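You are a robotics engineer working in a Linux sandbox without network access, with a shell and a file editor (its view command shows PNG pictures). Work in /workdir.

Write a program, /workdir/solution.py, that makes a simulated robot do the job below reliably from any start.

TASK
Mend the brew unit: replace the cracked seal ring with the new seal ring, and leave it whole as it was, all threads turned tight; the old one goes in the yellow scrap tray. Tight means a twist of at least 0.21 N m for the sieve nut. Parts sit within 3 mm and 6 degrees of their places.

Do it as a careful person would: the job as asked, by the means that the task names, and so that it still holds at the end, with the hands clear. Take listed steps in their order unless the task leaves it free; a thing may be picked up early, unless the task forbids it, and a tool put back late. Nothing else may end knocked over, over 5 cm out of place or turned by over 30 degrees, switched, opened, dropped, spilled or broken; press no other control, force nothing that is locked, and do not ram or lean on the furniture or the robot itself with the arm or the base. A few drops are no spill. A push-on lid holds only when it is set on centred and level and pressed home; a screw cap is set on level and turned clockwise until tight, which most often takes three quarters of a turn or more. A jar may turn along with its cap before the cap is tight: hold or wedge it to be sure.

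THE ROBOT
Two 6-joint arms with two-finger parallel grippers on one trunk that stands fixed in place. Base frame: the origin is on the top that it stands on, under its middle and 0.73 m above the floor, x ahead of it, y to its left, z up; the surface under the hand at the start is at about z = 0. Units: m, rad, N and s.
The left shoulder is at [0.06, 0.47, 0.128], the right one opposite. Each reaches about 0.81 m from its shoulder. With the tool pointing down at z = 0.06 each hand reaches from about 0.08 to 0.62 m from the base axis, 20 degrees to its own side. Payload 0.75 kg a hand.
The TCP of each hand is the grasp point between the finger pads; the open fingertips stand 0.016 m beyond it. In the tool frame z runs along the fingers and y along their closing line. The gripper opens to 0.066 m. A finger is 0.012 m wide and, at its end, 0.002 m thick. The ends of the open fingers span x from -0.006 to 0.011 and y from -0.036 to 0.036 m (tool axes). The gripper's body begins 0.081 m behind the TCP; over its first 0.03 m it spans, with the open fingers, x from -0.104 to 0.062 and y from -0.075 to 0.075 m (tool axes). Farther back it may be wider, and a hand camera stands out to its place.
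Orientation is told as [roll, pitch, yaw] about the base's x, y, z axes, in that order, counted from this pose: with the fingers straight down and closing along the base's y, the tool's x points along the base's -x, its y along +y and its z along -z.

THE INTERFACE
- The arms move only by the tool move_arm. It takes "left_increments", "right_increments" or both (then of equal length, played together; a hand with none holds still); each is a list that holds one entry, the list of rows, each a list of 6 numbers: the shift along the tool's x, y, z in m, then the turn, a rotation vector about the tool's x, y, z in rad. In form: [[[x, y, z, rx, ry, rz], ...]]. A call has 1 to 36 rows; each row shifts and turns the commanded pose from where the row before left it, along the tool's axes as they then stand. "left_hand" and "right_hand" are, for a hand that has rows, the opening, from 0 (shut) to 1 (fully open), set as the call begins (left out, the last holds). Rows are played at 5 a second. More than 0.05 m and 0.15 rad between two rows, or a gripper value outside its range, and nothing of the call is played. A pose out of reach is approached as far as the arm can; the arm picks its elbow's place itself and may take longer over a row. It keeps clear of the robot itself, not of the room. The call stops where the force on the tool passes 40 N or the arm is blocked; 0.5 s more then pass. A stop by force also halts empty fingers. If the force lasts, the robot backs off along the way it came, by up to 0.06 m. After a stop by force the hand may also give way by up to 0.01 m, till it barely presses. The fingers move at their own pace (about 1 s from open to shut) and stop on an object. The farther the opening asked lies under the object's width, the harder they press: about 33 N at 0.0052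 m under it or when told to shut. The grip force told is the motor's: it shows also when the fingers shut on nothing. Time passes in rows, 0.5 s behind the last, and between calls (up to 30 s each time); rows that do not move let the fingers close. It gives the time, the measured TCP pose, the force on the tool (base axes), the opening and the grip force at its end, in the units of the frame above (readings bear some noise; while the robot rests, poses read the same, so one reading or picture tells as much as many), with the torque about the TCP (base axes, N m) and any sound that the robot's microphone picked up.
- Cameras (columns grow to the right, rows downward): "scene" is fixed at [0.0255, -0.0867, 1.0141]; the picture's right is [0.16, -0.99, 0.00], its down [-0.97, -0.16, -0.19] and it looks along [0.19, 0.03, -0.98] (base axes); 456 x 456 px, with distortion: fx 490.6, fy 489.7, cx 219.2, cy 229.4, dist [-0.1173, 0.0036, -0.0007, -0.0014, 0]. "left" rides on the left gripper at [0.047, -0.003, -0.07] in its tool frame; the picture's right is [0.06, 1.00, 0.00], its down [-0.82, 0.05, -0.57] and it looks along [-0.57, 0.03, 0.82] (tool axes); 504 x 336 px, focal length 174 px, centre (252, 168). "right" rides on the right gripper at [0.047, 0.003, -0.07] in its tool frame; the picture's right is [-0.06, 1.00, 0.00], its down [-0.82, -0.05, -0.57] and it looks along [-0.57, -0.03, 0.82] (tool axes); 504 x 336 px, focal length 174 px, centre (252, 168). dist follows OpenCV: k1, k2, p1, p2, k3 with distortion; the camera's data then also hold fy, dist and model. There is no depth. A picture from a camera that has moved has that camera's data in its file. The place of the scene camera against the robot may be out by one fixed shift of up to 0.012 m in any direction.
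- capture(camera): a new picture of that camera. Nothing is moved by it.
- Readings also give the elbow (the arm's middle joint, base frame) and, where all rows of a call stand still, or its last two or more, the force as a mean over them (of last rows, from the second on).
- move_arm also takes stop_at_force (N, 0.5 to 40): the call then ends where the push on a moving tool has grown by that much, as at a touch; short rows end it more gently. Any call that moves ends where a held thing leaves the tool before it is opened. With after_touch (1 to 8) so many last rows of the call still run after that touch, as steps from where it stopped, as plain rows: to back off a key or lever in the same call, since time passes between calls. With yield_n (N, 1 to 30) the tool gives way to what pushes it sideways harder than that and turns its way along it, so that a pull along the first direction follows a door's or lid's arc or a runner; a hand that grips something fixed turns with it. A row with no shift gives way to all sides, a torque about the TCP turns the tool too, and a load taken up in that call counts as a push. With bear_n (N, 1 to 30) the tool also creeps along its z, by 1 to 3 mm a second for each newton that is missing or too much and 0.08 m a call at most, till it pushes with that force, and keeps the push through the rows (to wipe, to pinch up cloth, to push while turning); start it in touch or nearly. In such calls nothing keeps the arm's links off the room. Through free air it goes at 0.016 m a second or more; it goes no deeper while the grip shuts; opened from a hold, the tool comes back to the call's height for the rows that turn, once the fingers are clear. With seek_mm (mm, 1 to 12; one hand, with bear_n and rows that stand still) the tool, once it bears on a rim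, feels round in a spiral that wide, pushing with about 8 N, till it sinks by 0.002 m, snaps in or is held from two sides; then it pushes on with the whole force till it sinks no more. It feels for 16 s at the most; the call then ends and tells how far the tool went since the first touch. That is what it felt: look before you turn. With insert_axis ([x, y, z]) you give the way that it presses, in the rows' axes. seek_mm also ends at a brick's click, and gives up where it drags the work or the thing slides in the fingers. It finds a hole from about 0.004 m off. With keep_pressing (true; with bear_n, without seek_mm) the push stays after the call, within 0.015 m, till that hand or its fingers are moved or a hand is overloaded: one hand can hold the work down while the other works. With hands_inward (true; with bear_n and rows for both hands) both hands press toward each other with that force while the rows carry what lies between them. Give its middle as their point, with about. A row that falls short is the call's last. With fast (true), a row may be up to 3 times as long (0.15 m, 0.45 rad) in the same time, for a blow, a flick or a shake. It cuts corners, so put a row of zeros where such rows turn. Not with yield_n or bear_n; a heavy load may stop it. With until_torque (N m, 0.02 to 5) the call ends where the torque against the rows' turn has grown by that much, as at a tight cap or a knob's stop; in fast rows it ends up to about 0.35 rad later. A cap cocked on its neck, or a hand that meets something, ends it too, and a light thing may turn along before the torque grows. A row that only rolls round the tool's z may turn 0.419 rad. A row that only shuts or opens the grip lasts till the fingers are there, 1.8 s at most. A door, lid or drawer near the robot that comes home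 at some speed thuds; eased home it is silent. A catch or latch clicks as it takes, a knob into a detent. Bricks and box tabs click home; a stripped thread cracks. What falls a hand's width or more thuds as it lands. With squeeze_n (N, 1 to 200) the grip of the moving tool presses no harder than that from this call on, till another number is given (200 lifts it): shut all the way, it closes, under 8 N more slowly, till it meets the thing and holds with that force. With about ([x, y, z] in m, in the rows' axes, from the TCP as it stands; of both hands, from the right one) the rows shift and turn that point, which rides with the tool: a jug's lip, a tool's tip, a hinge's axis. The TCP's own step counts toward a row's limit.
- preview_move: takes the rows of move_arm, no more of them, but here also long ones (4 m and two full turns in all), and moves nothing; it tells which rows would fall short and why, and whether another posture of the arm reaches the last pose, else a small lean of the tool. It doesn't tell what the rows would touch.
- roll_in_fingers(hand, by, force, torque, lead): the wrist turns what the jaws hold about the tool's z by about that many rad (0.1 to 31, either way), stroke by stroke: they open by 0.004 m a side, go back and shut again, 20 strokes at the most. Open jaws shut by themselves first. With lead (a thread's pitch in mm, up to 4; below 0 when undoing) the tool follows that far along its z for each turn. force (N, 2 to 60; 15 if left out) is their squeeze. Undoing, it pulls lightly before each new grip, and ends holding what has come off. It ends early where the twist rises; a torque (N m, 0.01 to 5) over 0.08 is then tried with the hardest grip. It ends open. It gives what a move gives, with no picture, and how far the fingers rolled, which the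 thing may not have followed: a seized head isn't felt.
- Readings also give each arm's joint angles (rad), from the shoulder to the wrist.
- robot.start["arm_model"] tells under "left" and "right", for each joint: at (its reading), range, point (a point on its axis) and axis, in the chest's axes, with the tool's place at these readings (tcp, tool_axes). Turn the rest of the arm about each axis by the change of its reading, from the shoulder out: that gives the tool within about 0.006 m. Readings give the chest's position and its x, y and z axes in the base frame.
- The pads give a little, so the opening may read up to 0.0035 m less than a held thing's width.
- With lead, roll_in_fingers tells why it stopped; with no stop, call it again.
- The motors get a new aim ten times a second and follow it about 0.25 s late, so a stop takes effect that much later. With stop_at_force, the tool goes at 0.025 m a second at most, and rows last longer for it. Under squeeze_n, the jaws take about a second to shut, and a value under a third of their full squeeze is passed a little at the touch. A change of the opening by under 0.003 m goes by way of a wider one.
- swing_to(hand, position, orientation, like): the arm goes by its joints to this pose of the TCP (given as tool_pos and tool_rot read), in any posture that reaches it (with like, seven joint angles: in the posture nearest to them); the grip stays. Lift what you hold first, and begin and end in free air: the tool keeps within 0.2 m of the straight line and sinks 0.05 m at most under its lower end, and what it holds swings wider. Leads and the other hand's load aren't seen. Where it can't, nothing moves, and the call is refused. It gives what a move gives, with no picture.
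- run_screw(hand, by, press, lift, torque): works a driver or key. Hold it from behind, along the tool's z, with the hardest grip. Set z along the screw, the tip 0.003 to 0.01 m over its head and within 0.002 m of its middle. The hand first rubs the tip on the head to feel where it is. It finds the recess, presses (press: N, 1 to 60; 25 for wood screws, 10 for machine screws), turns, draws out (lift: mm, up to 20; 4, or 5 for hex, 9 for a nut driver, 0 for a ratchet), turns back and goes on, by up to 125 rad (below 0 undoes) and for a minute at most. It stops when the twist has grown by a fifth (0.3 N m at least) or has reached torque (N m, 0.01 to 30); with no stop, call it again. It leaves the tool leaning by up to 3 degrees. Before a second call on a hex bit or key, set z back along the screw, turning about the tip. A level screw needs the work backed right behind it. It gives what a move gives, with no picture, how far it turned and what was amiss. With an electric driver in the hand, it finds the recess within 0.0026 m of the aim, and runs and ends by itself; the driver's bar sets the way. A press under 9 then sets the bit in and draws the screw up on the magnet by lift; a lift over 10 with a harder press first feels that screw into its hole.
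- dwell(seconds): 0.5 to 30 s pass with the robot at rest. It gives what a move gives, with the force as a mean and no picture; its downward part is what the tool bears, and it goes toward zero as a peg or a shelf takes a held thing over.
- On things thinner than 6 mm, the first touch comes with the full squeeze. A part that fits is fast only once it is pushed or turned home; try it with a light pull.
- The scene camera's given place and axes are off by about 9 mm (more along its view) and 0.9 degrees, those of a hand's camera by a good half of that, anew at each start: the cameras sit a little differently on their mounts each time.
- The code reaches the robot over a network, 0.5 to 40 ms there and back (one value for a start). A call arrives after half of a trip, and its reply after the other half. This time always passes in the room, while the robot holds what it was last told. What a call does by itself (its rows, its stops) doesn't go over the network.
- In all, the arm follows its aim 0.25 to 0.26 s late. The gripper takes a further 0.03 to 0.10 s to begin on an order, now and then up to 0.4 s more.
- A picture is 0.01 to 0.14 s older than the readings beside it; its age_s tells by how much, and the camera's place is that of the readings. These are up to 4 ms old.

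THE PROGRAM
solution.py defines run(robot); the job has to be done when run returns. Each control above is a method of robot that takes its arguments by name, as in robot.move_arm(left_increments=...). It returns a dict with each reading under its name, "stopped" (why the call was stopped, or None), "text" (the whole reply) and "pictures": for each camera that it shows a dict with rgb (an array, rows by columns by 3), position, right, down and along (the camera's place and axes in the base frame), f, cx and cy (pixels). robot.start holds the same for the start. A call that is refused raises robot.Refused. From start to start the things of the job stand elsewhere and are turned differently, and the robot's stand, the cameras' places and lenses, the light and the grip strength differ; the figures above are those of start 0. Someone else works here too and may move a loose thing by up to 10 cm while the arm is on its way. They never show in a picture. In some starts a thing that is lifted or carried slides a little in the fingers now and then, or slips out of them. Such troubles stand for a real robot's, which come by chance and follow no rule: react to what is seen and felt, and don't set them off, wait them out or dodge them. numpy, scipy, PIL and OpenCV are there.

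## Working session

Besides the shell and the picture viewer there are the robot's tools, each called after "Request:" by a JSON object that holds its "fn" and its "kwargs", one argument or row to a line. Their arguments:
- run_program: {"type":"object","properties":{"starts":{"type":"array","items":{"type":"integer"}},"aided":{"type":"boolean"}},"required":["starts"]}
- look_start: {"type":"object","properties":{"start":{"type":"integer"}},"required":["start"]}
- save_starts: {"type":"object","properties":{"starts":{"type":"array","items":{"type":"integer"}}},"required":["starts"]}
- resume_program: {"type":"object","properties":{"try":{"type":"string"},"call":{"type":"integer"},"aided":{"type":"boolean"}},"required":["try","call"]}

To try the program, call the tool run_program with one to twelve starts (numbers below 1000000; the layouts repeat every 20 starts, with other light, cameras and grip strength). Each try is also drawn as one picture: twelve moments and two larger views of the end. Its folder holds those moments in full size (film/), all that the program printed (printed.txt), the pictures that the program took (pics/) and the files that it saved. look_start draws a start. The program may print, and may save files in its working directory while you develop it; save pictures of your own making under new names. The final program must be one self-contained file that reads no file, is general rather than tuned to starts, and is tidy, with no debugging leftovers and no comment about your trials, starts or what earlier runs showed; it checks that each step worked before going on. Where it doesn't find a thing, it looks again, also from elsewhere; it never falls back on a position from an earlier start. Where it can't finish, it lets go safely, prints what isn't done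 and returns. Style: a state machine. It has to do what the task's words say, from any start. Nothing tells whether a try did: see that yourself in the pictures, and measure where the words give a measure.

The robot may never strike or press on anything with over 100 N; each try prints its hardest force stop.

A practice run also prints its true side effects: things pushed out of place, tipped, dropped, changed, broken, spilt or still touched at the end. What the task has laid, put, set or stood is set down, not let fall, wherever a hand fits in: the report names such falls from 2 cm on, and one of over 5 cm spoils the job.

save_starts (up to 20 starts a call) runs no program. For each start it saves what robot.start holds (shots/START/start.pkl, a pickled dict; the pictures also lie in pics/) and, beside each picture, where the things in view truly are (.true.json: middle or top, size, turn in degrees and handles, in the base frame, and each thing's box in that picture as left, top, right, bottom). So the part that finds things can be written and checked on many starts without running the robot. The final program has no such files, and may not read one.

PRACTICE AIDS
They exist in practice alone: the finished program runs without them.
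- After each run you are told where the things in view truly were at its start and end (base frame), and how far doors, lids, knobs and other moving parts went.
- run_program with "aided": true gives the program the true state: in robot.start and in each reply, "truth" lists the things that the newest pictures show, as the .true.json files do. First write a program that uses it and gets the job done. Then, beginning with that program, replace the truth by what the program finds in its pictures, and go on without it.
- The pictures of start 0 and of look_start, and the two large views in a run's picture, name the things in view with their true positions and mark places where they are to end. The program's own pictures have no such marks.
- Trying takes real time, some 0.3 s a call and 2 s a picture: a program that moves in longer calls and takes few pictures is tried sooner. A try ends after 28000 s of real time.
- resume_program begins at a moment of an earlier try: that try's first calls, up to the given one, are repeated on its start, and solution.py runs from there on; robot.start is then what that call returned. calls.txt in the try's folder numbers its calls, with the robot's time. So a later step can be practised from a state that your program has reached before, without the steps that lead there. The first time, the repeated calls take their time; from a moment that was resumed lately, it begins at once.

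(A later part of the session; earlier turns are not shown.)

```bash
cd /workdir; cat src/d_arm.py
```

```text
# ---------------------------------------------------------------- the arms

FULL_OPENING = 0.066
WRIST = np.array([0.0, 0.0, -0.2])
WRIST_REACH = 0.585
STILL = [0.0] * 6


class Trouble(Exception):
    """A step did not work."""


class Lost(Trouble):
    """A thing was sought from everywhere in vain."""


class Arm:
    """One arm with its camera. Poses are true ones: the joints' zero errors are taken out."""

    def __init__(self, robot, side):
        self.robot, self.side, self.reply = robot, side, robot.start
        self.chain = Chain(robot.start["arm_model"][side], robot.start["chest position"])
        self.zeros = np.zeros(6)
        self.lean = np.zeros(6)
        self.mount = None
        self.held = None      # the part in the hand
        self.hold = None      # that part's frame in tool axes
        self.square = False   # whether the part lay flat and was taken across its middle
        self.resting = False
        self.take(robot.start)
        self.aim = self.q
        self.roll_sign = -np.sign(self.chain.axes[5] @ self.chain.tool[:3, 2])

    def read(self, name):
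        return self.reply[f"{self.side}_{name}"]

    def take(self, reply):
        self.reply = reply
        told = pose(self.read("tool_pos"), Rotation.from_euler("xyz", self.read("tool_rot")).as_matrix() @ FINGERS_DOWN)
        joints = np.array(self.read("joint angles"))[Chain.JOINTS]
        solved = self.chain.solve(told, joints)
        self.joints = joints if solved is None else solved

    @property
    def q(self):
        return self.joints + self.zeros

    @property
    def tool(self):
        return self.chain.forward(self.q)

    @property
    def yaw(self):
        tool = self.tool
        bearing = self.bearing(tool[:3, 3])
        return bearing + wrap(np.arctan2(-tool[0, 1], tool[1, 1]) - bearing)

    @property
    def pitch(self):
        return pitch_of(self.tool[2, :3])

    @property
    def position(self):
        """Where the TCP would be at no pitch."""
        return apply(self.tool, PINCH) - rot(UP * self.yaw) @ FINGERS_DOWN @ PINCH

    @property
    def upright(self):
        """The pitch at which the held part is the right way up."""
        return wrap(pitch_of(self.hold[:3, 2]) - 0.7) + 0.7

    def bearing(self, position):
        """The yaw at which the wrist is in the middle of its range."""
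        return np.arctan2(*(position - self.chain.shoulder)[1::-1])

    def distance(self, positions):
        return norm((positions - self.chain.shoulder)[..., :2])

    def reaches(self, tools):
        return norm(tools[..., :3, :3] @ WRIST + tools[..., :3, 3] - self.chain.shoulder) < WRIST_REACH

    def reaching(self, position, yaw, pitch=0.0):
        """That pose, slanted outward if the arm is else too short."""
        axis = np.cross(position - self.chain.shoulder, UP) / self.distance(position)
        for slant in np.arange(0, 0.8, 0.02):
            tool = pose(position, rot(axis * slant)) @ pointing(0 * UP, yaw, pitch)
            if self.reaches(tool):
                return tool
        raise Trouble(f"the {self.side} arm does not reach")

    def play(self, q):
        """How far each joint trails its command through friction."""
        reach = self.distance(self.chain.forward(q)[:3, 3])
        return np.array([0.001, np.clip(0.026 * reach - 0.0015, 0.003, 0.014), 0.0045, 0.0008, 0.0005, 0.0])

    def send(self, rows, **options):
        for first in range(0, len(rows), 36):
            self.take(self.robot.move_arm(**{f"{self.side}_increments": [rows[first:first + 36]]}, **options))
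            if self.reply["stopped"]:
                self.aim, self.lean = self.q, np.zeros(6)
                break

    def plan(self, goals, step):
        """Joint angles along straight lines from the present aim through the goals."""
        q, path = self.aim, []
        start = self.chain.forward(q)
        for goal in goals:
            way = gap(start, goal)
            count = int(max(norm(way[:3]) / step, norm(way[3:]) / 0.11)) + 1
            for share in np.arange(1, count + 1) / count:
                q = self.chain.solve(pose(start[:3, 3] + share * way[:3], rot(share * way[3:]) @ start[:3, :3]), q)
                if q is None:
                    raise Trouble(f"the {self.side} arm does not reach")
                path.append(q)
            start = goal
        return path

    def move(self, *goals, step=0.035, rock=0.03, in_touch=False, **options):
        """Go through the goals, leading each joint by its friction.

        Rocking the wrist a little makes the arm take up small steps that it would else ignore.
        In touch with something, the move goes on from the last aim, not from the readings.
        """
        if not in_touch:
            self.aim = self.q
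        path = self.plan(goals, step)
        path += path[-1:] * 2
        command = self.chain.forward(self.aim - self.zeros + self.lean * self.play(self.aim))
        rows = []
        for k, q in enumerate(path, 1 - len(path)):
            self.lean = np.clip(self.lean + (q - self.aim) / 0.001, -1, 1)
            roll = rock * (-1) ** k * (k < 0 and norm(q - self.aim) < 0.06)
            following = self.chain.forward(q - self.zeros + self.lean * self.play(q)) @ pose(axes=rot(UP * roll))
            rows.append(untwist(inv(command) @ following).tolist())
            command, self.aim = following, q
        self.send(rows + [STILL], **options)

    def settle(self, goal, tolerance=0.0006, tries=4):
        for _ in range(tries):
            if norm(gap(self.tool, goal)[:3]) < tolerance or self.bears():
                break
            self.move(goal)

    def roll(self, angle, rate=0.35, **options):
        """Turn the wrist alone; above zero is anticlockwise seen from above."""
        count = int(abs(angle) / rate) + 1
        self.aim = self.aim + [0, 0, 0, 0, 0, angle * self.roll_sign]
        self.send([[0.0] * 5 + [-angle / count]] * count + [STILL], **options)

    def grip(self, width, squeeze=200):
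        self.send([STILL], squeeze_n=squeeze, **{f"{self.side}_hand": float(np.clip(width / FULL_OPENING, 0, 1))})

    def bears(self):
        """Whether the hand presses down on something."""
        return bool(self.reply["stopped"]) or self.read("force")[2] > 14

    def grips(self, part):
        """Whether the opening fits the part. A nut that lay on its side may be held by its faces."""
        return self.grips_across(part) or (part is NUT and 0.0075 < self.read("width") < 2 * part.radius)

    def grips_across(self, part):
        return abs(self.read("width") + 0.001 - 2 * part.radius) < 0.005

    def let_go(self, width=FULL_OPENING):
        self.grip(width)
        self.held = None

    def look(self):
        picture = Picture(self.robot.capture(camera=self.side)["pictures"][self.side])
        if self.mount is None:
            self.mount = find_mount(picture, inv(self.chain.forward(self.joints)) @ picture.camera, self.read("width"))
        if self.mount is None:
            raise Trouble(f"the {self.side} camera does not make out the fingers")
        picture.camera = self.tool @ self.mount
        picture.hide_fingers(self.mount, self.read("width"))
        return picture


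class Survey:
    """The unit's place and both arms' zero errors, fitted to all views of the unit."""

    def __init__(self, arms, place):
        self.arms, self.views = arms, []
        self.place = np.array(place, float)

    @property
    def unit(self):
        return pose([*self.place[:2], 0], rot(UP * self.place[2]))

    def add(self, arm, fit):
        tool = inv(fit.frame) @ inv(arm.mount)
        lever = np.eye(6)
        lever[:3, 3:] = np.cross(np.eye(3), tool[:3, 3])
        noise = np.linalg.inv(fit.info) * 4 + lever @ np.diag([0.0005] * 3 + [0.003] * 3) ** 2 @ lever.T
        self.views.append((self.arms.index(arm), arm.joints, arm.mount @ fit.frame,
                           np.linalg.cholesky(np.linalg.inv(noise)).T))

        def misfit(x):
            unit = pose([x[0], x[1], 0], rot(UP * x[2]))
            zeros = x[3:].reshape(2, 6)
            return np.concatenate([x[3:] / 0.05] + [
                weight @ untwist(inv(self.arms[k].chain.forward(joints + zeros[k]) @ seen) @ unit)
                for k, joints, seen, weight in self.views])

        x = least_squares(misfit, np.r_[self.place, self.arms[0].zeros, self.arms[1].zeros], x_scale=0.01).x
        self.place, self.arms[0].zeros, self.arms[1].zeros = x[:3], x[3:9], x[9:]
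```

```bash
cd /workdir; sed -n 1,330p src/e_job.py
```

```text
# ---------------------------------------------------------------- handling the parts

REACH = 0.565         # how far from its shoulder an arm works with the fingers straight down
HOVER = 0.06          # height of the TCP for a close look at the table
OVERVIEW = 0.16       # and for a look at the stack or round a place
LOOKOUT_HEIGHT = 0.29
REST = (0.22, 0.31, -1.5)     # x, y and yaw for the left arm, mirrored for the right
LOOKOUTS = [(0.2, 0.12, -1.5), (0.2, 0.12, -0.3), (0.12, 0.16, -0.6), (0.29, 0.14, -0.9),
            (0.24, 0.14, -2.4), (0.2, 0.26, 0.2), (0.22, 0.14, 1.4)]
TURNS = np.arange(-27, 28) / 10     # yaws from an arm's bearing
TURNED = np.array([pose(axes=rot(UP * turn)) for turn in TURNS])
PITCHES = np.array(sorted(np.arange(-6, 7) / 10, key=abs))
SWING = np.pi / 4     # how far the hand may pitch with its fingertips at the table


class Workshop:
    """The two arms at the table. The worker is the arm nearer to the unit."""

    def __init__(self, robot):
        self.arms = [Arm(robot, side) for side in ("left", "right")]
        self.survey = self.table = self.worker = None
        self.stack = {part: UP * part.seat for part in (OLD_RING, SIEVE, NUT)}    # places in the unit's frame
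        self.lost_at = np.zeros(3)

    def other(self, arm):
        return self.arms[1 - self.arms.index(arm)]

    def serving(self, position):
        """The worker, unless only the other arm reaches the position."""
        helper = self.other(self.worker)
        reach = REACH if position[0] > self.worker.chain.shoulder[0] else 0.0
        return self.worker if self.worker.distance(position) < max(reach, helper.distance(position)) else helper

    @property
    def stud(self):
        return self.survey.unit[:3, 3]

    @property
    def stack_yaw(self):
        """The yaw at which the camera looks across the unit."""
        bearing = self.worker.bearing(self.stud)
        return bearing + wrap(2 * (self.survey.place[2] - bearing)) / 2

    # ------------------------------------------------------------ getting about

    def travel(self, arm, position, yaw, pitch=0.0):
        """Take the hand over what is in the way, in a bow round the mast. What it holds is carried low."""
        start = arm.position
        count = int(max(norm(position - start) / 0.03, abs(yaw - arm.yaw) / 0.1, abs(pitch - arm.pitch) / 0.1)) + 2
        line, yaws, pitches = (np.linspace(*ends, count) for ends in ((start, position), (arm.yaw, yaw), (arm.pitch, pitch)))
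        way = line
        if self.table is not None:
            if arm.held:
                line[1:-1, 2] = line[:, 2].min()
            relief = self.table.relief()[..., :5]
            mast = relief > TALLEST + 0.01

            def clearance(heights, way):
                return self.table.clearance(heights, list(map(pointing, way, yaws, pitches)))

            way = min((line + np.outer(np.sin(np.linspace(0, np.pi, count)), [bow, 0, 0]) for bow in (0, 0.04, 0.08, 0.12)),
                      key=lambda way: (clearance(mast, way) < 0).sum())
            needed = maximum_filter1d(way[:, 2] + np.maximum(0.02 - clearance(relief * ~mast, way).min(1), 0), 3)
            way[:, 2] = np.minimum(np.maximum.accumulate(needed), np.maximum.accumulate(needed[::-1])[::-1])
        arm.resting = False
        arm.move(*map(arm.reaching, way, yaws, pitches), arm.reaching(position, yaw, pitch), step=0.042)
        self.check_hold(arm)
        if arm.reply["stopped"]:
            raise Trouble(f"the {arm.side} arm was stopped on its way")

    def go_to_lookout(self, arm, lookout):
        x, y, yaw = lookout
        side = np.sign(arm.chain.shoulder[1])
        self.travel(arm, np.array([x, side * y, LOOKOUT_HEIGHT]), side * yaw)

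    def rest(self, arm):
        if not arm.resting:
            self.go_to_lookout(arm, REST)
            arm.resting = True

    def visit(self, arm, position, yaw, pitch=0.0):
        self.rest(self.other(arm))
        self.travel(arm, position, yaw, pitch)

    def tour(self, arms, lookouts):
        """Pictures from each of the lookouts, each with the arm that took it."""
        for arm in arms:
            self.rest(self.other(arm))
            for lookout in lookouts:
                self.go_to_lookout(arm, lookout)
                yield arm, arm.look()

    def rooms(self, arm, position, relief, pitch):
        """How much room the hand has at a position, for each of the turns."""
        tools = pose(position + UP * dip(pitch), rot(UP * arm.bearing(position))) @ TURNED @ pointing(0 * UP, 0, pitch)
        wrist_straight = (pitch < -0.65) & (np.abs(TURNS) < 0.7)
        usable = arm.reaches(tools) & (np.abs(TURNS) < 2.75 - abs(pitch)) & ~wrist_straight
        return np.where(usable, self.table.room(relief, tools), -0.04)

    def best_attitude(self, arm, position, relief, pitches=(0.0,), axis=UP):
        """The yaw, and the first of the pitches, that leave the hand room at a position; and that room.

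        The fingers close as square to the axis as they can. After a look in vain another yaw is favoured.
        """
        yaws, best = arm.bearing(position) + TURNS, None
        skews = np.abs(np.cos(yaws) * axis[1] - np.sin(yaws) * axis[0])
        costs = 0.1 * skews + 0.003 * np.abs(yaws - self.stack_yaw - wrap(2.0 * len(self.table.refuted)))
        for pitch in pitches:
            rooms = np.where(skews < 0.2, self.rooms(arm, position, relief, pitch), -0.04)
            k = np.argmax(rooms + np.convolve(rooms, [0.1] * 5, "same") - costs)
            if best is None or rooms[k] > best[2]:
                best = yaws[k], pitch, rooms[k]
            if best[2] >= 0.005:
                break
        return best

    def free_spot(self, part, arms, wish, room_at):
        """A place on the table, near the wish, where room_at(arm, position, relief) gives these arms room."""
        relief = self.table.relief()
        spots = GRID[::6, ::6].reshape(-1, 3)
        spots = spots[(relief[cell_of(spots)][:, -1] == 0) & (spots[:, 0] > self.worker.chain.shoulder[0])]
        distances = np.array([arm.distance(spots) for arm in arms])
        costs = 0.08 * norm(spots - wish) + 0.3 * np.maximum(distances.max(0) - REACH, 0)
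        costs[(distances.min(0) < 0.22) | (distances.max(0) > REACH + 0.03)] = np.inf
        plenty, best, spot = 0.03, -np.inf, None
        for k in np.argsort(costs):
            if plenty - costs[k] <= best:
                break
            room = min(plenty, *(room_at(arm, spots[k] + UP * part.grasp, relief) for arm in arms))
            if room > 0 and room - costs[k] > best:
                best, spot = room - costs[k], spots[k]
        if spot is None:
            raise Trouble(f"there is no room for the {part.name}")
        return spot

    def room_to_lay(self, arm, position, relief):
        return self.best_attitude(arm, position, relief, (arm.upright if arm.held else 0.0) + PITCHES[:5])[2]

    def rooms_to_swing(self, arm, position, relief):
        return np.min([self.rooms(arm, position, relief, pitch) for pitch in (-SWING, 0.0, SWING)], 0)

    def beside_unit(self, arm):
        return self.stud + (arm.chain.shoulder - self.stud) * [1, 1, 0] * 0.15 / arm.distance(self.stud)

    # ------------------------------------------------------------ looking

    def overviews(self, places):
        for place in places:
            arm, above = self.serving(place), place * [1, 1, 0] + UP * OVERVIEW
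            yaw, _, room = self.best_attitude(arm, above, self.table.relief())
            if room > 0:
                self.visit(arm, above, yaw)
                yield arm.look()

    def views(self, near):
        """Pictures of the table: from over a place, from the first lookouts, from round the unit, from the others."""
        arms = [self.serving(near), self.other(self.serving(near))]
        round_unit = apply(self.survey.unit, [[0, 0.09, 0], [0.08, 0, 0], [-0.08, 0, 0], [0, -0.16, 0]])
        for places, lookouts in (([near], [REST] + LOOKOUTS[:2]), (round_unit, LOOKOUTS[2:])):
            yield from self.overviews(places)
            for _, picture in self.tour(arms, lookouts):
                yield picture

    def find_tray(self):
        before = self.table.tray
        for picture in self.views(self.stud if before is None else before[:3, 3]):
            self.table.update(picture, [])
            if self.table.tray is not before:
                return
        raise Lost("the tray is nowhere to be seen")

    def find(self, part):
        """Look for a part on the stack and on the table, unless its place is known."""
        if part in self.stack or part in self.table.parts or any(arm.held is part for arm in self.arms):
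            return
        if norm((self.lost_at - self.stud)[:2]) < 0.04 and self.see_on_stack(part) is not None:
            return
        for picture in self.views(self.lost_at):
            self.table.update(picture, [part])
            if part in self.table.parts:
                return
        self.table.refuted, self.lost_at = [], self.stud
        raise Lost(f"the {part.name} is nowhere to be seen")

    def see_unit(self, picture):
        """The unit's frame as this picture shows it."""
        guess = inv(picture.camera) @ self.survey.unit
        fit = picture.fit(unit_edges, lambda x: guess @ twist(x), [0.002] * 3 + [0.004] * 3)
        note("unit", fit.x[:3] * 1000, fit.share)
        if fit.share < 0.5:
            raise Trouble("the unit is not seen clearly")
        return picture.camera @ fit.frame

    def look_at_stack(self, back=0.0):
        self.visit(self.worker, self.stud + rot(UP * self.stack_yaw) @ [-back, 0, OVERVIEW], self.stack_yaw)
        picture = self.worker.look()
        return picture, self.see_unit(picture)

    def see_on_stack(self, part):
        """Note where a part lies on the stack and give its tilt, or None. A slanting view shows height and tilt."""
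        picture, unit = self.look_at_stack(0.06)
        self.stack.pop(part, None)
        self.lost_at = self.stud
        frame = find_on_stack(picture, unit, part)
        note("stack", part.name, frame if frame is None else untwist(frame)[:5] * 1000)
        if frame is None:
            return None
        self.stack[part] = frame[:3, 3]
        return norm(frame[:2, 2])

    def see_in_hand(self, arm):
        """Measure how the held part lies in the fingers. Gives the picture, or None if the part is not made out."""
        part, picture = arm.held, arm.look()
        beside_fingers, picture.free = picture.free, picture.all_free()
        guess = inv(arm.mount) @ arm.hold
        fit = search_part(picture, part, guess, 0.007, 0.004)
        slid = search_part(picture, part, guess, 0.007, 0.004, np.linspace(-0.45, 0.45, 7))
        note("held", part.name, fit.x[:3] * 1000, fit.hits, fit.share, slid.x[:5] * 1000, slid.hits)
        if abs(slid.x[4]) > 0.13 and slid.hits > 1.15 * fit.hits:
            fit = slid
        if fit.share < 0.45:
            return None
        arm.hold = arm.mount @ fit.frame
        picture.free = beside_fingers
        picture.hide_part(part, fit.frame)
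        return picture

    def check_hold(self, arm):
        if arm.held and not arm.grips(arm.held):
            part, arm.held, self.lost_at = arm.held, None, arm.tool[:3, 3]
            raise Trouble(f"the {part.name} is not in the hand")

    # ------------------------------------------------------------ taking and laying down

    def close_on(self, arm, part, frame):
        """Shut the fingers on a part that lies in this frame."""
        arm.grip(0)
        axis = frame[:3, 2] @ arm.tool[:3, :3]
        tilt, skew = arm.pitch - pitch_of(axis), axis[1] * (abs(axis[1]) > 0.07)
        lying = pose(part.middle(frame), rot(UP * arm.yaw) @ rot([0, tilt, 0]) @ rot([-skew, 0, 0])) @ pose(-UP * part.waist)
        arm.held, arm.hold = part, inv(arm.tool) @ lying
        arm.hold[1, 3] = 0
        arm.square = arm.grips_across(part) and norm(frame[:2, 2]) < 0.05 and (part not in self.stack or self.on_stud(part))
        self.table.parts.pop(part, None)
        self.stack.pop(part, None)
        self.check_hold(arm)

    def take_hold(self, arm, part, frame, yaw, pitch):
        """With the fingers about a part, take it and lift it."""
        position = part.grasp_position(frame, yaw, pitch)
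        for tolerance in (0.001, 0.002):
            arm.settle(pointing(position, yaw, pitch), tolerance, tries=3)
        if arm.bears() and arm.position[2] < position[2] + 0.004:
            position[2] = arm.position[2] + 0.002
            arm.move(pointing(position, yaw, pitch), in_touch=True)
        note("grasp", part.name, (arm.position - position) * 1000)
        if norm(arm.position - position) > 0.003:
            raise Trouble(f"the fingers do not get down beside the {part.name}")
        self.close_on(arm, part, frame)
        arm.move(arm.reaching(position + UP * 0.03, yaw, pitch), step=0.008, in_touch=True)
        self.check_hold(arm)

    def grasp(self, arm, part, frame, yaw, pitch=0.0):
        goal = pointing(part.grasp_position(frame, yaw, pitch), yaw, pitch)
        arm.move(raised(goal, 0.014))
        arm.settle(raised(goal, 0.014), 0.002)
        arm.move(goal, step=0.005)
        self.take_hold(arm, part, frame, yaw, pitch)

    def plan_grasp(self, wanted, part):
        """The arm, yaw, pitch and room for taking a part from the table; the wanted arm if it does so with ease."""
        frame, relief, plans = self.table.parts[part], self.table.relief(without=part), []
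        position = part.grasp_position(frame, 0.0, 0.0) + UP * (self.table.floor(part) - part.foot(frame)[2])
        for arm in (wanted, self.other(wanted)):
            if arm is self.serving(position) or position[0] > arm.chain.shoulder[0]:
                plans.append((arm, *self.best_attitude(arm, position, relief, PITCHES, frame[:3, 2])))
        return max(plans, key=lambda plan: min(plan[3], 0.005) - 0.01 * max(abs(plan[2]), 0.2))

    def pick_up(self, wanted, part):
        """Look closely at a part on the table and take it, unless it does not lie as it was thought to."""
        before = self.table.parts[part]
        place = self.lost_at = part.middle(before) * [1, 1, 0]
        arm, yaw, pitch, room = self.plan_grasp(wanted, part)
        note("pick", part.name, arm.side, place * 1000, before[:3, 2], yaw, pitch, room)
        if room < 0:
            del self.table.parts[part]
            self.table.refuted.append(place)
            raise Trouble(f"there is no room for the fingers at the {part.name}")
        self.visit(arm, place + UP * HOVER, yaw, pitch)
        del self.table.parts[part]
        self.table.update(arm.look(), [part], [place])
        frame = self.table.parts.get(part)
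        if frame is None:
            self.table.refuted.append(place)
        elif norm((part.middle(frame) - place)[:2]) < min(room + 0.003, 0.02) and abs(frame[:3, 2] @ arm.tool[:3, 1]) < 0.25:
            self.table.refuted = []
            self.grasp(arm, part, frame, yaw, pitch)

    def take_off(self, part):
        _, unit = self.look_at_stack()
        self.grasp(self.worker, part, unit @ pose(self.stack[part]), self.stack_yaw)

    def set_down(self, arm, place, yaw, pitch):
        """Lower the held part till it stands at the place and loosen the fingers. Gives the part's frame."""
        part = arm.held
        goal = pointing(place + UP * (LOWEST_GRASP + dip(pitch)), yaw, pitch)
        goal[:3, 3] += np.maximum(place + UP * 0.0007 - part.foot(goal @ arm.hold), [-1, -1, 0])
        for height, step in ((0.008, 0.015), (0.0, 0.004)):
            arm.move(raised(goal, height), step=step)
            self.check_hold(arm)
        note("set", gap(goal, arm.tool) * 1000, arm.read("force"))
        lying = arm.tool @ arm.hold
        arm.let_go(2 * part.radius + 0.007)
        self.lost_at = place
        return raised(lying, place[2] - part.foot(lying)[2])

    def lay_down(self, arm, place, ground=None):
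        """Lay the held part at the place, the right way up, and see where it lies. Ground is the colour to find there."""
        part = arm.held
        yaw, pitch, room = self.best_attitude(arm, place + UP * part.grasp, self.table.relief(), arm.upright + PITCHES[:7])
        note("lay", part.name, place * 1000, yaw, pitch, room)
        if room < 0:
            raise Trouble(f"there is no room to lay down the {part.name}")
        self.visit(arm, place + UP * HOVER, yaw, pitch)
        picture = self.see_in_hand(arm)
        if picture and ground:
            shown = picture.colours_at(place + circle(0.04, 0.0)[:, :3])
            note("ground", np.bincount(shown))
```

```bash
cd /workdir; sed -n 331,800p src/e_job.py
```

```text
            if np.isin(shown, [ground, GLARE, HIDDEN]).mean() < 0.85:
                raise Trouble(f"the place for the {part.name} is not where it was")
        self.set_down(arm, place, yaw, pitch)
        arm.move(arm.reaching(place + UP * HOVER, yaw, pitch), step=0.015, in_touch=True)
        arm.let_go()
        self.table.update(arm.look(), [part], [place])

    def turn_over(self, arm):
        """Right the held part by quarter turns: stand it on the table, swing the hand and take a new hold."""
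        part = arm.held
        spot = self.free_spot(part, [arm], self.beside_unit(arm), lambda *at: self.rooms_to_swing(*at).max())
        rooms = self.rooms_to_swing(arm, spot + UP * part.grasp, self.table.relief())
        yaw = arm.bearing(spot) + TURNS[np.argmax(rooms + np.convolve(rooms, [0.1] * 5, "same"))]
        while abs(arm.upright) > SWING + 0.2:
            sense = np.sign(arm.upright)
            standing = sense * ((abs(arm.upright) + SWING - 0.15) % (np.pi / 2) - SWING + 0.15)
            note("turn", part.name, spot * 1000, yaw, arm.upright, standing)
            self.visit(arm, spot + UP * HOVER, yaw, standing)
            frame = self.set_down(arm, spot, yaw, standing)
            arm.let_go(2 * part.radius + 0.012)
            arm.move(*(pointing(part.grasp_position(frame, yaw, pitch) + UP * 0.002, yaw, pitch)
                       for pitch in np.linspace(standing, -sense * SWING, 18)))
            self.take_hold(arm, part, frame, yaw, -sense * SWING)

    def lay_aside(self, arm):
        if abs(arm.upright) > SWING + 0.2:
            self.turn_over(arm)
        self.lay_down(arm, self.free_spot(arm.held, [arm], self.beside_unit(arm), self.room_to_lay))

    def fetch(self, arm, part):
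        """Get a part squarely into this hand from wherever it is, by way of the other hand if need be."""
        other = self.other(arm)
        for _ in range(12):
            self.find(part)
            if arm.held is part:
                if arm.square and abs(arm.upright) < (0.05 if part is NUT else 0.25):
                    return
                self.lay_aside(arm)
            elif other.held is part:
                if abs(other.upright) > SWING + 0.2:
                    self.turn_over(other)
                between = (arm.chain.shoulder + other.chain.shoulder) / 2 * [1, 1, 0] + [0.1, 0, 0]
                self.lay_down(other, self.free_spot(part, self.arms, between, self.room_to_lay))
            elif part in self.stack:
                self.take_off(part)
            else:
                self.pick_up(arm, part)
        raise Trouble(f"the {part.name} could not be picked up")

    def park(self, part):
        """See to it that a part lies on the table."""
        self.find(part)
        if part not in self.table.parts:
            self.fetch(self.worker, part)
            self.lay_aside(self.worker)

    # ------------------------------------------------------------ building the stack

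    def over_stud(self, height):
        """The pose that has the held part level on the stud's axis at that height, and the part's way there."""
        arm = self.worker
        self.check_hold(arm)
        picture = self.see_in_hand(arm)
        if picture is None or abs(arm.upright) > (0.13 if arm.held is NUT else 0.4):
            raise Trouble(f"the {arm.held.name} lies askew in the hand")
        wanted = pose(apply(self.see_unit(picture), UP * height), rot(UP * self.stack_yaw))
        note("align", arm.held.name, gap(arm.tool @ arm.hold, wanted)[:5] * 1000)
        return wanted @ inv(arm.hold), gap(arm.tool @ arm.hold, wanted)

    def lower_onto_stack(self, entry, *heights):
        """Line the held part up with its underside at the entry's height, and lower it in stages."""
        arm, part = self.worker, self.worker.held
        self.visit(arm, self.stud + UP * (STUD_TOP + 0.012 + part.radius * norm(arm.hold[:2, 2]) + part.grasp), self.stack_yaw)
        for _ in range(3):
            goal, error = self.over_stud(entry)
            if norm(error[:2]) < 0.0006 and abs(error[2]) < 0.002 and norm(error[3:5]) < 0.03:
                break
            arm.move(goal, step=0.01)
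            self.check_hold(arm)
            arm.settle(goal, 0.0006)
        level = entry
        for height in heights:
            for _ in range(4):
                self.check_hold(arm)
                arm.move(raised(goal, height - level), step=0.002)
                (goal, error), level = self.over_stud(height), height
                if error[2] > -0.003 or norm(error[:2]) > 0.003:
                    break
                arm.move(raised(goal, -error[2] - 0.001))
            if norm(error[:2]) > 0.003 or error[2] < -0.004 or norm(error[3:5]) > 0.2:
                raise Trouble(f"the {part.name} does not go on")

    def check_seat(self, part):
        tilt = self.see_on_stack(part)
        if tilt is None or tilt > 0.13 or not self.on_stud(part) or self.stack[part][2] > part.seat + 0.002:
            raise Trouble(f"the {part.name} does not sit in its place")
        self.stack[part] = UP * part.seat

    def on_stud(self, part):
        return part in self.stack and norm(self.stack[part][:2]) < 0.003

    def seat(self, part, *heights):
        arm = self.worker
        self.fetch(arm, part)
        self.lower_onto_stack(*heights, part.seat)
        arm.let_go()
        self.stack[part] = UP * part.seat
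        arm.move(raised(arm.tool, 0.03), step=0.01)
        self.check_seat(part)


# ---------------------------------------------------------------- the job

STROKE = 5.2                    # rad of one turn of the wrist
LEAD = 0.001 / (2 * np.pi)      # how far the nut travels for each rad
NUT_FREE = 0.116                # height of the nut's underside where the thread ends
TIGHT = 0.34                    # N m: well over what is asked, since the reading is rough
PATIENCE = 9                    # how often a state may fail


class Job(Workshop):
    """The state machine. Each state does one step, checks it and returns the next state."""

    def __init__(self, robot):
        super().__init__(robot)
        self.pictures = []
        self.scrapped = self.tight = False
        self.resume = None

    def work(self, state, mishaps):
        failures = collections.Counter()
        step_back = {self.measure_unit: self.find_unit, self.run_nut_down: self.unscrew_nut,
                     self.tighten_nut: self.run_nut_down}
        while state:
            note("STATE", state.__name__)
            try:
                state = state()
            except mishaps as mishap:
                print(f"{state.__name__}: {mishap}")
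                note("TROUBLE", mishap)
                failures[state] += 3 if isinstance(mishap, Lost) else 1
                if state == self.give_up:
                    return
                if failures[state] >= PATIENCE:
                    self.resume = self.give_up
                elif state != self.recover:
                    self.resume = state if failures[state] % 2 else step_back.get(state, state)
                state = self.recover if failures[self.recover] < PATIENCE else self.give_up

    # ------------------------------------------------------------ getting to know the table

    def find_unit(self):
        self.survey, self.table, self.pictures = None, None, []
        for arm in self.arms:
            arm.zeros = np.zeros(6)
            self.rest(arm)
            self.pictures.append((arm, arm.joints, arm.look()))
        for lookouts in (LOOKOUTS[:2], LOOKOUTS[2:]):
            for arm, picture in self.tour(self.arms[::-1], lookouts):
                self.pictures.append((arm, arm.joints, picture))
                self.sight_unit(arm, picture)
            if self.survey and len({view[0] for view in self.survey.views}) == 2:
                self.worker = min(self.arms, key=lambda arm: arm.distance(self.stud))
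                return self.measure_unit
        raise Trouble("the unit is not seen by both hands")

    def sight_unit(self, arm, picture):
        for nut in sightings(picture, NUT, NUT.seat):
            if self.survey and norm((nut - self.stud)[:2]) > 0.1:
                continue
            yaw, turn = (self.survey.place[2], 0.25) if self.survey else (0.0, np.pi)
            fit = search_unit(picture, inv(picture.camera) @ pose(nut * [1, 1, 0], rot(UP * yaw)), turn)
            if fit.share > 0.74 and fit.hits > 120:
                unit = picture.camera @ fit.frame
                self.survey = self.survey or Survey(self.arms, [*unit[:2, 3], np.arctan2(unit[1, 0], unit[0, 0])])
                self.survey.add(arm, fit)
                return

    def measure_unit(self):
        arm = self.worker
        for back, z, turn in ((-0.01, 0.2, -0.7), (0.03, 0.2, 0.5), (0.0, 0.17, 0.0)):
            self.visit(arm, self.stud + rot(UP * self.stack_yaw) @ [-back, 0, z], self.stack_yaw + turn)
            picture = arm.look()
            guess = inv(picture.camera) @ self.survey.unit
            fit = picture.fit(whole_unit_edges, lambda x: guess @ twist(x), [0.01] * 3 + [0.03] * 3, (8, 6, 4, 3, 2, 2))
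            note("measure", fit.share, fit.x * 1000)
            if fit.share > 0.65:
                self.survey.add(arm, fit)
            self.pictures.append((arm, arm.joints, picture))
        if fit.share < 0.65 or norm(fit.x[:3]) > 0.005:
            raise Trouble("the views of the unit do not agree")
        return self.map_table

    def map_table(self):
        self.table = Table(self.survey.unit, [arm.chain.shoulder for arm in self.arms])
        for arm, joints, picture in self.pictures:
            picture.camera = arm.chain.forward(joints + arm.zeros) @ arm.mount
            self.table.known |= picture.colours_at(GRID) == TABLE
        for _, _, picture in self.pictures:
            self.table.update(picture, [NEW_RING])
        if self.table.tray is None:
            self.find_tray()
        self.find(NEW_RING)
        return self.unscrew_nut

    # ------------------------------------------------------------ taking the stack apart

    def reach_for_nut(self, yaw):
        """Set the open fingers round the nut on the stud, and give the place of its underside."""
        arm = self.worker
        _, unit = self.look_at_stack()
        place = apply(unit, UP * max(self.stack[NUT][2], NUT.seat))
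        arm.roll(yaw - arm.yaw)
        arm.move(pointing(place + UP * NUT.grasp, yaw), step=0.008)
        return place

    def grip_nut(self, place, yaw, squeeze):
        arm = self.worker
        if abs(yaw - arm.yaw) > 0.5:
            arm.grip(0.045)
            arm.roll(yaw - arm.yaw, rate=0.41)
        arm.settle(pointing(place + UP * NUT.grasp, yaw), 0.0012)
        arm.grip(0, squeeze)
        if not arm.grips_across(NUT):
            raise Trouble("the nut is not between the fingers")

    def leave_nut(self):
        arm = self.worker
        arm.let_go()
        arm.roll(self.stack_yaw - arm.yaw)

    def unscrew_nut(self):
        arm = self.worker
        self.tight = False
        if self.see_on_stack(NUT) is None or not self.on_stud(NUT):
            return self.park_nut
        yaw = arm.bearing(self.stud) - STROKE / 2
        place = self.reach_for_nut(yaw)
        for _ in range(12):
            self.grip_nut(place, yaw, 200)
            arm.roll(STROKE, rate=0.41)
            note("undo", (arm.tool[:3, 3] - place) * 1000, arm.read("force"), arm.read("wrist_torque"), arm.reply["stopped"])
            place[2] += STROKE * LEAD
            if place[2] > NUT_FREE and arm.grips(NUT):
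                place[2], start, before = NUT_FREE, arm.chain.forward(arm.aim), arm.tool[2, 3]
                arm.move(raised(start, 0.007), step=0.004, in_touch=True)
                note("pull", (arm.tool[2, 3] - before) * 1000, arm.read("force"))
                if arm.tool[2, 3] > before + 0.003 and not arm.reply["stopped"]:
                    self.close_on(arm, NUT, pose(arm.position - UP * NUT.grasp))
                    arm.move(raised(start, 0.02), step=0.008, in_touch=True)
                    self.check_hold(arm)
                    return self.park_nut
                if not arm.grips(NUT):
                    raise Trouble("the nut is not between the fingers")
                arm.move(start, in_touch=True)
        raise Trouble("the nut does not come off")

    def park_nut(self):
        self.find(NUT)
        if self.on_stud(NUT):
            return self.unscrew_nut
        self.park(NUT)
        return self.park_sieve

    def park_sieve(self):
        self.park(SIEVE)
        return self.seat_new_ring if self.scrapped else self.scrap_old_ring

    def scrap_old_ring(self):
        table = self.table
        arm = self.serving(table.tray[:3, 3])
        self.find(OLD_RING)
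        if not table.in_tray(OLD_RING):
            self.fetch(arm, OLD_RING)
            self.find_tray()
            arm = arm if arm.distance(table.tray[:3, 3]) < REACH + 0.02 else self.serving(table.tray[:3, 3])
            self.fetch(arm, OLD_RING)
            self.lay_down(arm, table.tray[:3, 3] + UP * TRAY_FLOOR, YELLOW)
        if not table.in_tray(OLD_RING):
            raise Trouble("the cracked ring is not in the tray")
        self.scrapped = True
        return self.withdraw if self.tight else self.seat_new_ring

    # ------------------------------------------------------------ putting it together

    def seat_new_ring(self):
        self.seat(NEW_RING, 0.103)
        return self.seat_sieve

    def seat_sieve(self):
        self.seat(SIEVE, STUD_TOP + 0.003, STUD_TOP - 0.008)
        return self.start_nut

    def start_nut(self):
        arm = self.worker
        self.find(NUT)
        if not self.on_stud(NUT):
            self.fetch(arm, NUT)
            self.lower_onto_stack(STUD_TOP + 0.003, NUT_FREE - 0.001)
            arm.roll(arm.bearing(self.stud) - STROKE / 2 - arm.yaw, until_torque=0.15)
            note("start", arm.tool[:3, 3] * 1000, arm.read("force"), arm.read("wrist_torque"), arm.reply["stopped"])
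            self.leave_nut()
        return self.run_nut_down

    def run_nut_down(self):
        arm = self.worker
        if self.see_on_stack(NUT) is None or not self.on_stud(NUT):
            raise Trouble("the nut is not on the stud")
        yaw = arm.bearing(self.stud) + STROKE / 2
        place = self.reach_for_nut(yaw)
        for _ in range(12):
            self.grip_nut(place, yaw, 15)
            arm.move(raised(arm.chain.forward(arm.aim), -0.001), in_touch=True)
            arm.roll(-STROKE, 0.35 if place[2] > NUT.seat + 0.0016 else 0.15, until_torque=0.12)
            note("down", (arm.tool[:3, 3] - place) * 1000, arm.read("force"), arm.read("wrist_torque"), arm.reply["stopped"])
            if arm.reply["stopped"]:
                break
            place[2] = max(place[2] - STROKE * LEAD, NUT.seat)
        else:
            raise Trouble("the nut does not run down")
        self.leave_nut()
        self.check_seat(NUT)
        return self.tighten_nut

    def tighten_nut(self):
        arm = self.worker
        yaw = arm.bearing(self.stud) + 1.0
        place = self.reach_for_nut(yaw)
        arm.settle(pointing(place + UP * NUT.grasp, yaw), 0.0008)
        arm.roll(-0.3, rate=0.1)
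        friction = arm.read("wrist_torque")[2]
        arm.grip(0)
        torques = [0.0]
        while min(torques[-2:]) < TIGHT and torques[-1] < TIGHT + 0.08 and len(torques) < 30 and arm.grips(NUT):
            arm.roll(-np.clip((TIGHT - torques[-1]) / 2, 0.03, 0.1))
            torques.append(arm.read("wrist_torque")[2] - friction)
        note("tight", friction, np.array(torques) * 100)
        self.leave_nut()
        if np.mean(sorted(torques)[-2:]) < TIGHT - 0.06:
            raise Trouble("the nut does not get tight")
        self.check_seat(NUT)
        self.tight = True
        return self.withdraw

    # ------------------------------------------------------------ ending

    def withdraw(self):
        for arm in self.arms:
            self.rest(arm)
            self.table.update(arm.look(), [OLD_RING])
        if not self.table.in_tray(OLD_RING):
            return self.scrap_old_ring
        print("The brew unit is mended.")
        return None

    def recover(self):
        """Get the hands free and empty."""
        for arm in self.arms:
            if arm.held and not arm.grips(arm.held):
                arm.held, self.lost_at = None, arm.tool[:3, 3]
            if not arm.held and arm.read("width") > 0.01:
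                arm.let_go()
            if arm.tool[2, 3] < OVERVIEW:
                arm.move(arm.reaching(arm.position + UP * 0.035, arm.yaw, arm.pitch), step=0.008)
            if arm.held:
                self.lay_aside(arm)
            else:
                arm.let_go()
        return self.resume

    def give_up(self):
        steps = {"the cracked ring is not in the tray": self.scrapped, "the new ring is not fitted": NEW_RING in self.stack,
                 "the sieve is not in the unit": SIEVE in self.stack, "the nut is not tightened": self.tight}
        print("Not done:", "; ".join(step for step, done in steps.items() if not done))
        for arm in self.arms:
            if arm.held:
                arm.move(raised(arm.tool, arm.held.grasp - arm.tool[2, 3]), step=0.005, stop_at_force=12)
                arm.let_go()
        for arm in self.arms:
            self.rest(arm)
        return None


def note(*words):
    pass


def run(robot):
    job = Job(robot)
    job.work(job.find_unit, (Trouble, robot.Refused))
```

```bash
cd /workdir; cat dev/rp.py dev/stub.py dev/inject.py dev/release.py dev/summ.py dev/ed.py; ls runs | tail -12
```

```text
from sol import *
import pickle,glob,drv
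from edge0 import draw
from sheet import sheet,lab
np.set_printoptions(precision=1,suppress=True,linewidth=200)
class Fake:
    def capture(s,camera): return {'pictures':{camera:s.cur}}
def openrun(run,state=None):
    d=glob.glob('/workdir/runs/'+run)[0]; st,log=pickle.load(open(d+'/log.pkl','rb'))
    j,_=drv.load(state or sorted(glob.glob(d+'/state_*.pkl'),key=lambda f:int(f.split('_')[-1][:-4]))[-1]); F=Fake()
    A={a.side:a for a in j.arms}
    def pic(i):
        l=log[i]; a=A[l['h']]; a.robot=F; a.take(l['r']); F.cur=l['pic']; return a,a.look()
    return j,log,pic
def show(p,items,box=(175,335,50,220),sc=4,text=''):
    us=np.vstack([p.pixels(apply(fr,e[:,:3])) for fr,e in items]); us=us[p.sample(p.free,us)>0]; x0,x1,y0,y1=box
    return lab(draw(p.rgb,us,sc)[y0*sc:y1*sc,x0*sc:x1*sc],text)
def truth(l,part):
    n={'new ring':'new seal ring','cracked ring':'cracked seal ring','sieve':'shower sieve','nut':'sieve nut'}[part.name]
    return next((t for t in l['truth'] or [] if t['name']==n),None)
import re
def noted(run,pat):
    d=glob.glob('/workdir/runs/'+run)[0]
    return [int(l.split()[1][1:]) for l in open(d+'/notes.txt') if re.search(pat,l)]
import sys; sys.path.insert(0,'/workdir/dev')
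from drv import run
import sys; sys.path.insert(0,'/workdir/dev')
import drv,sol,numpy as np
def run(robot):
    rng=np.random.default_rng(int(abs(sum(robot.start['left_tool_rot'])*1e5+robot.start['left_force'][0]*100))); send=sol.Arm.send; n=[0]
    def send2(s,rows,**o):
        if s.held and not o and len(rows)>8 and n[0]<3 and s.grips(s.held) and rng.random()<len(rows)*0.012:
            n[0]+=1; k=rng.integers(3,len(rows)-2); send(s,rows[:k]+[sol.STILL]); sol.note('INJECT',s.held.name,(s.tool[:3,3])*1000)
            send(s,[sol.STILL],**{s.side+'_hand':1.0}); send(s,[sol.STILL],**{s.side+'_hand':0.0}); rows=rows[k:]
        send(s,rows,**o)
    sol.Arm.send=send2
    drv.run(robot)
import glob,re,ast
src=''.join(open(f).read() for f in sorted(glob.glob('/workdir/src/*.py')))
src=src.replace('def note(*words):\n    pass\n\n\n','')
src=''.join(l for l in src.splitlines(True) if not re.match(r'\s*note\(',l))
assert 'note(' not in src; ast.parse(src)
open('/workdir/solution.py','w').write(src); print(len(src.splitlines()),'lines; longest',max(map(len,src.splitlines())))
import sys,glob,re
for d in sorted(glob.glob(f'/workdir/runs/{sys.argv[1]}_start*'),key=lambda d:int(d.split('start')[-1])):
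    L=open(d+'/notes.txt').read().split('\n'); print('==',d.split('/')[-1],L[-2][:40])
    for k,l in enumerate(L):
        if 'STATE' in l: st=l.split()[4]
        if re.search(sys.argv[2] if len(sys.argv)>2 else r'TROUBLE|EXC|Error| tight \S',l): print('  ',st,re.sub(' +',' ',l)[:150])
def sub(f,a,b):
    f='/workdir/src/'+f; s=open(f).read(); assert s.count(a)==1,(f,a,s.count(a)); open(f,'w').write(s.replace(a,b))
def span(f,a,b,new):
    f='/workdir/src/'+f; s=open(f).read(); assert s.count(a)==1,(f,a,s.count(a)); i=s.index(a); k=s.index(b,i+1); open(f,'w').write(s[:i]+new+s[k:])
036_start100
036_start101
037_start10
038_start19
039_start20
039_start21
039_start22
039_start23
039_start25
039_start26
039_start27
039_start28
```

```bash
cd /workdir; grep -h "held sieve" runs/03[4-9]*/printed.txt | head -150 | cut -c1-170
```

```text
(no output)
```

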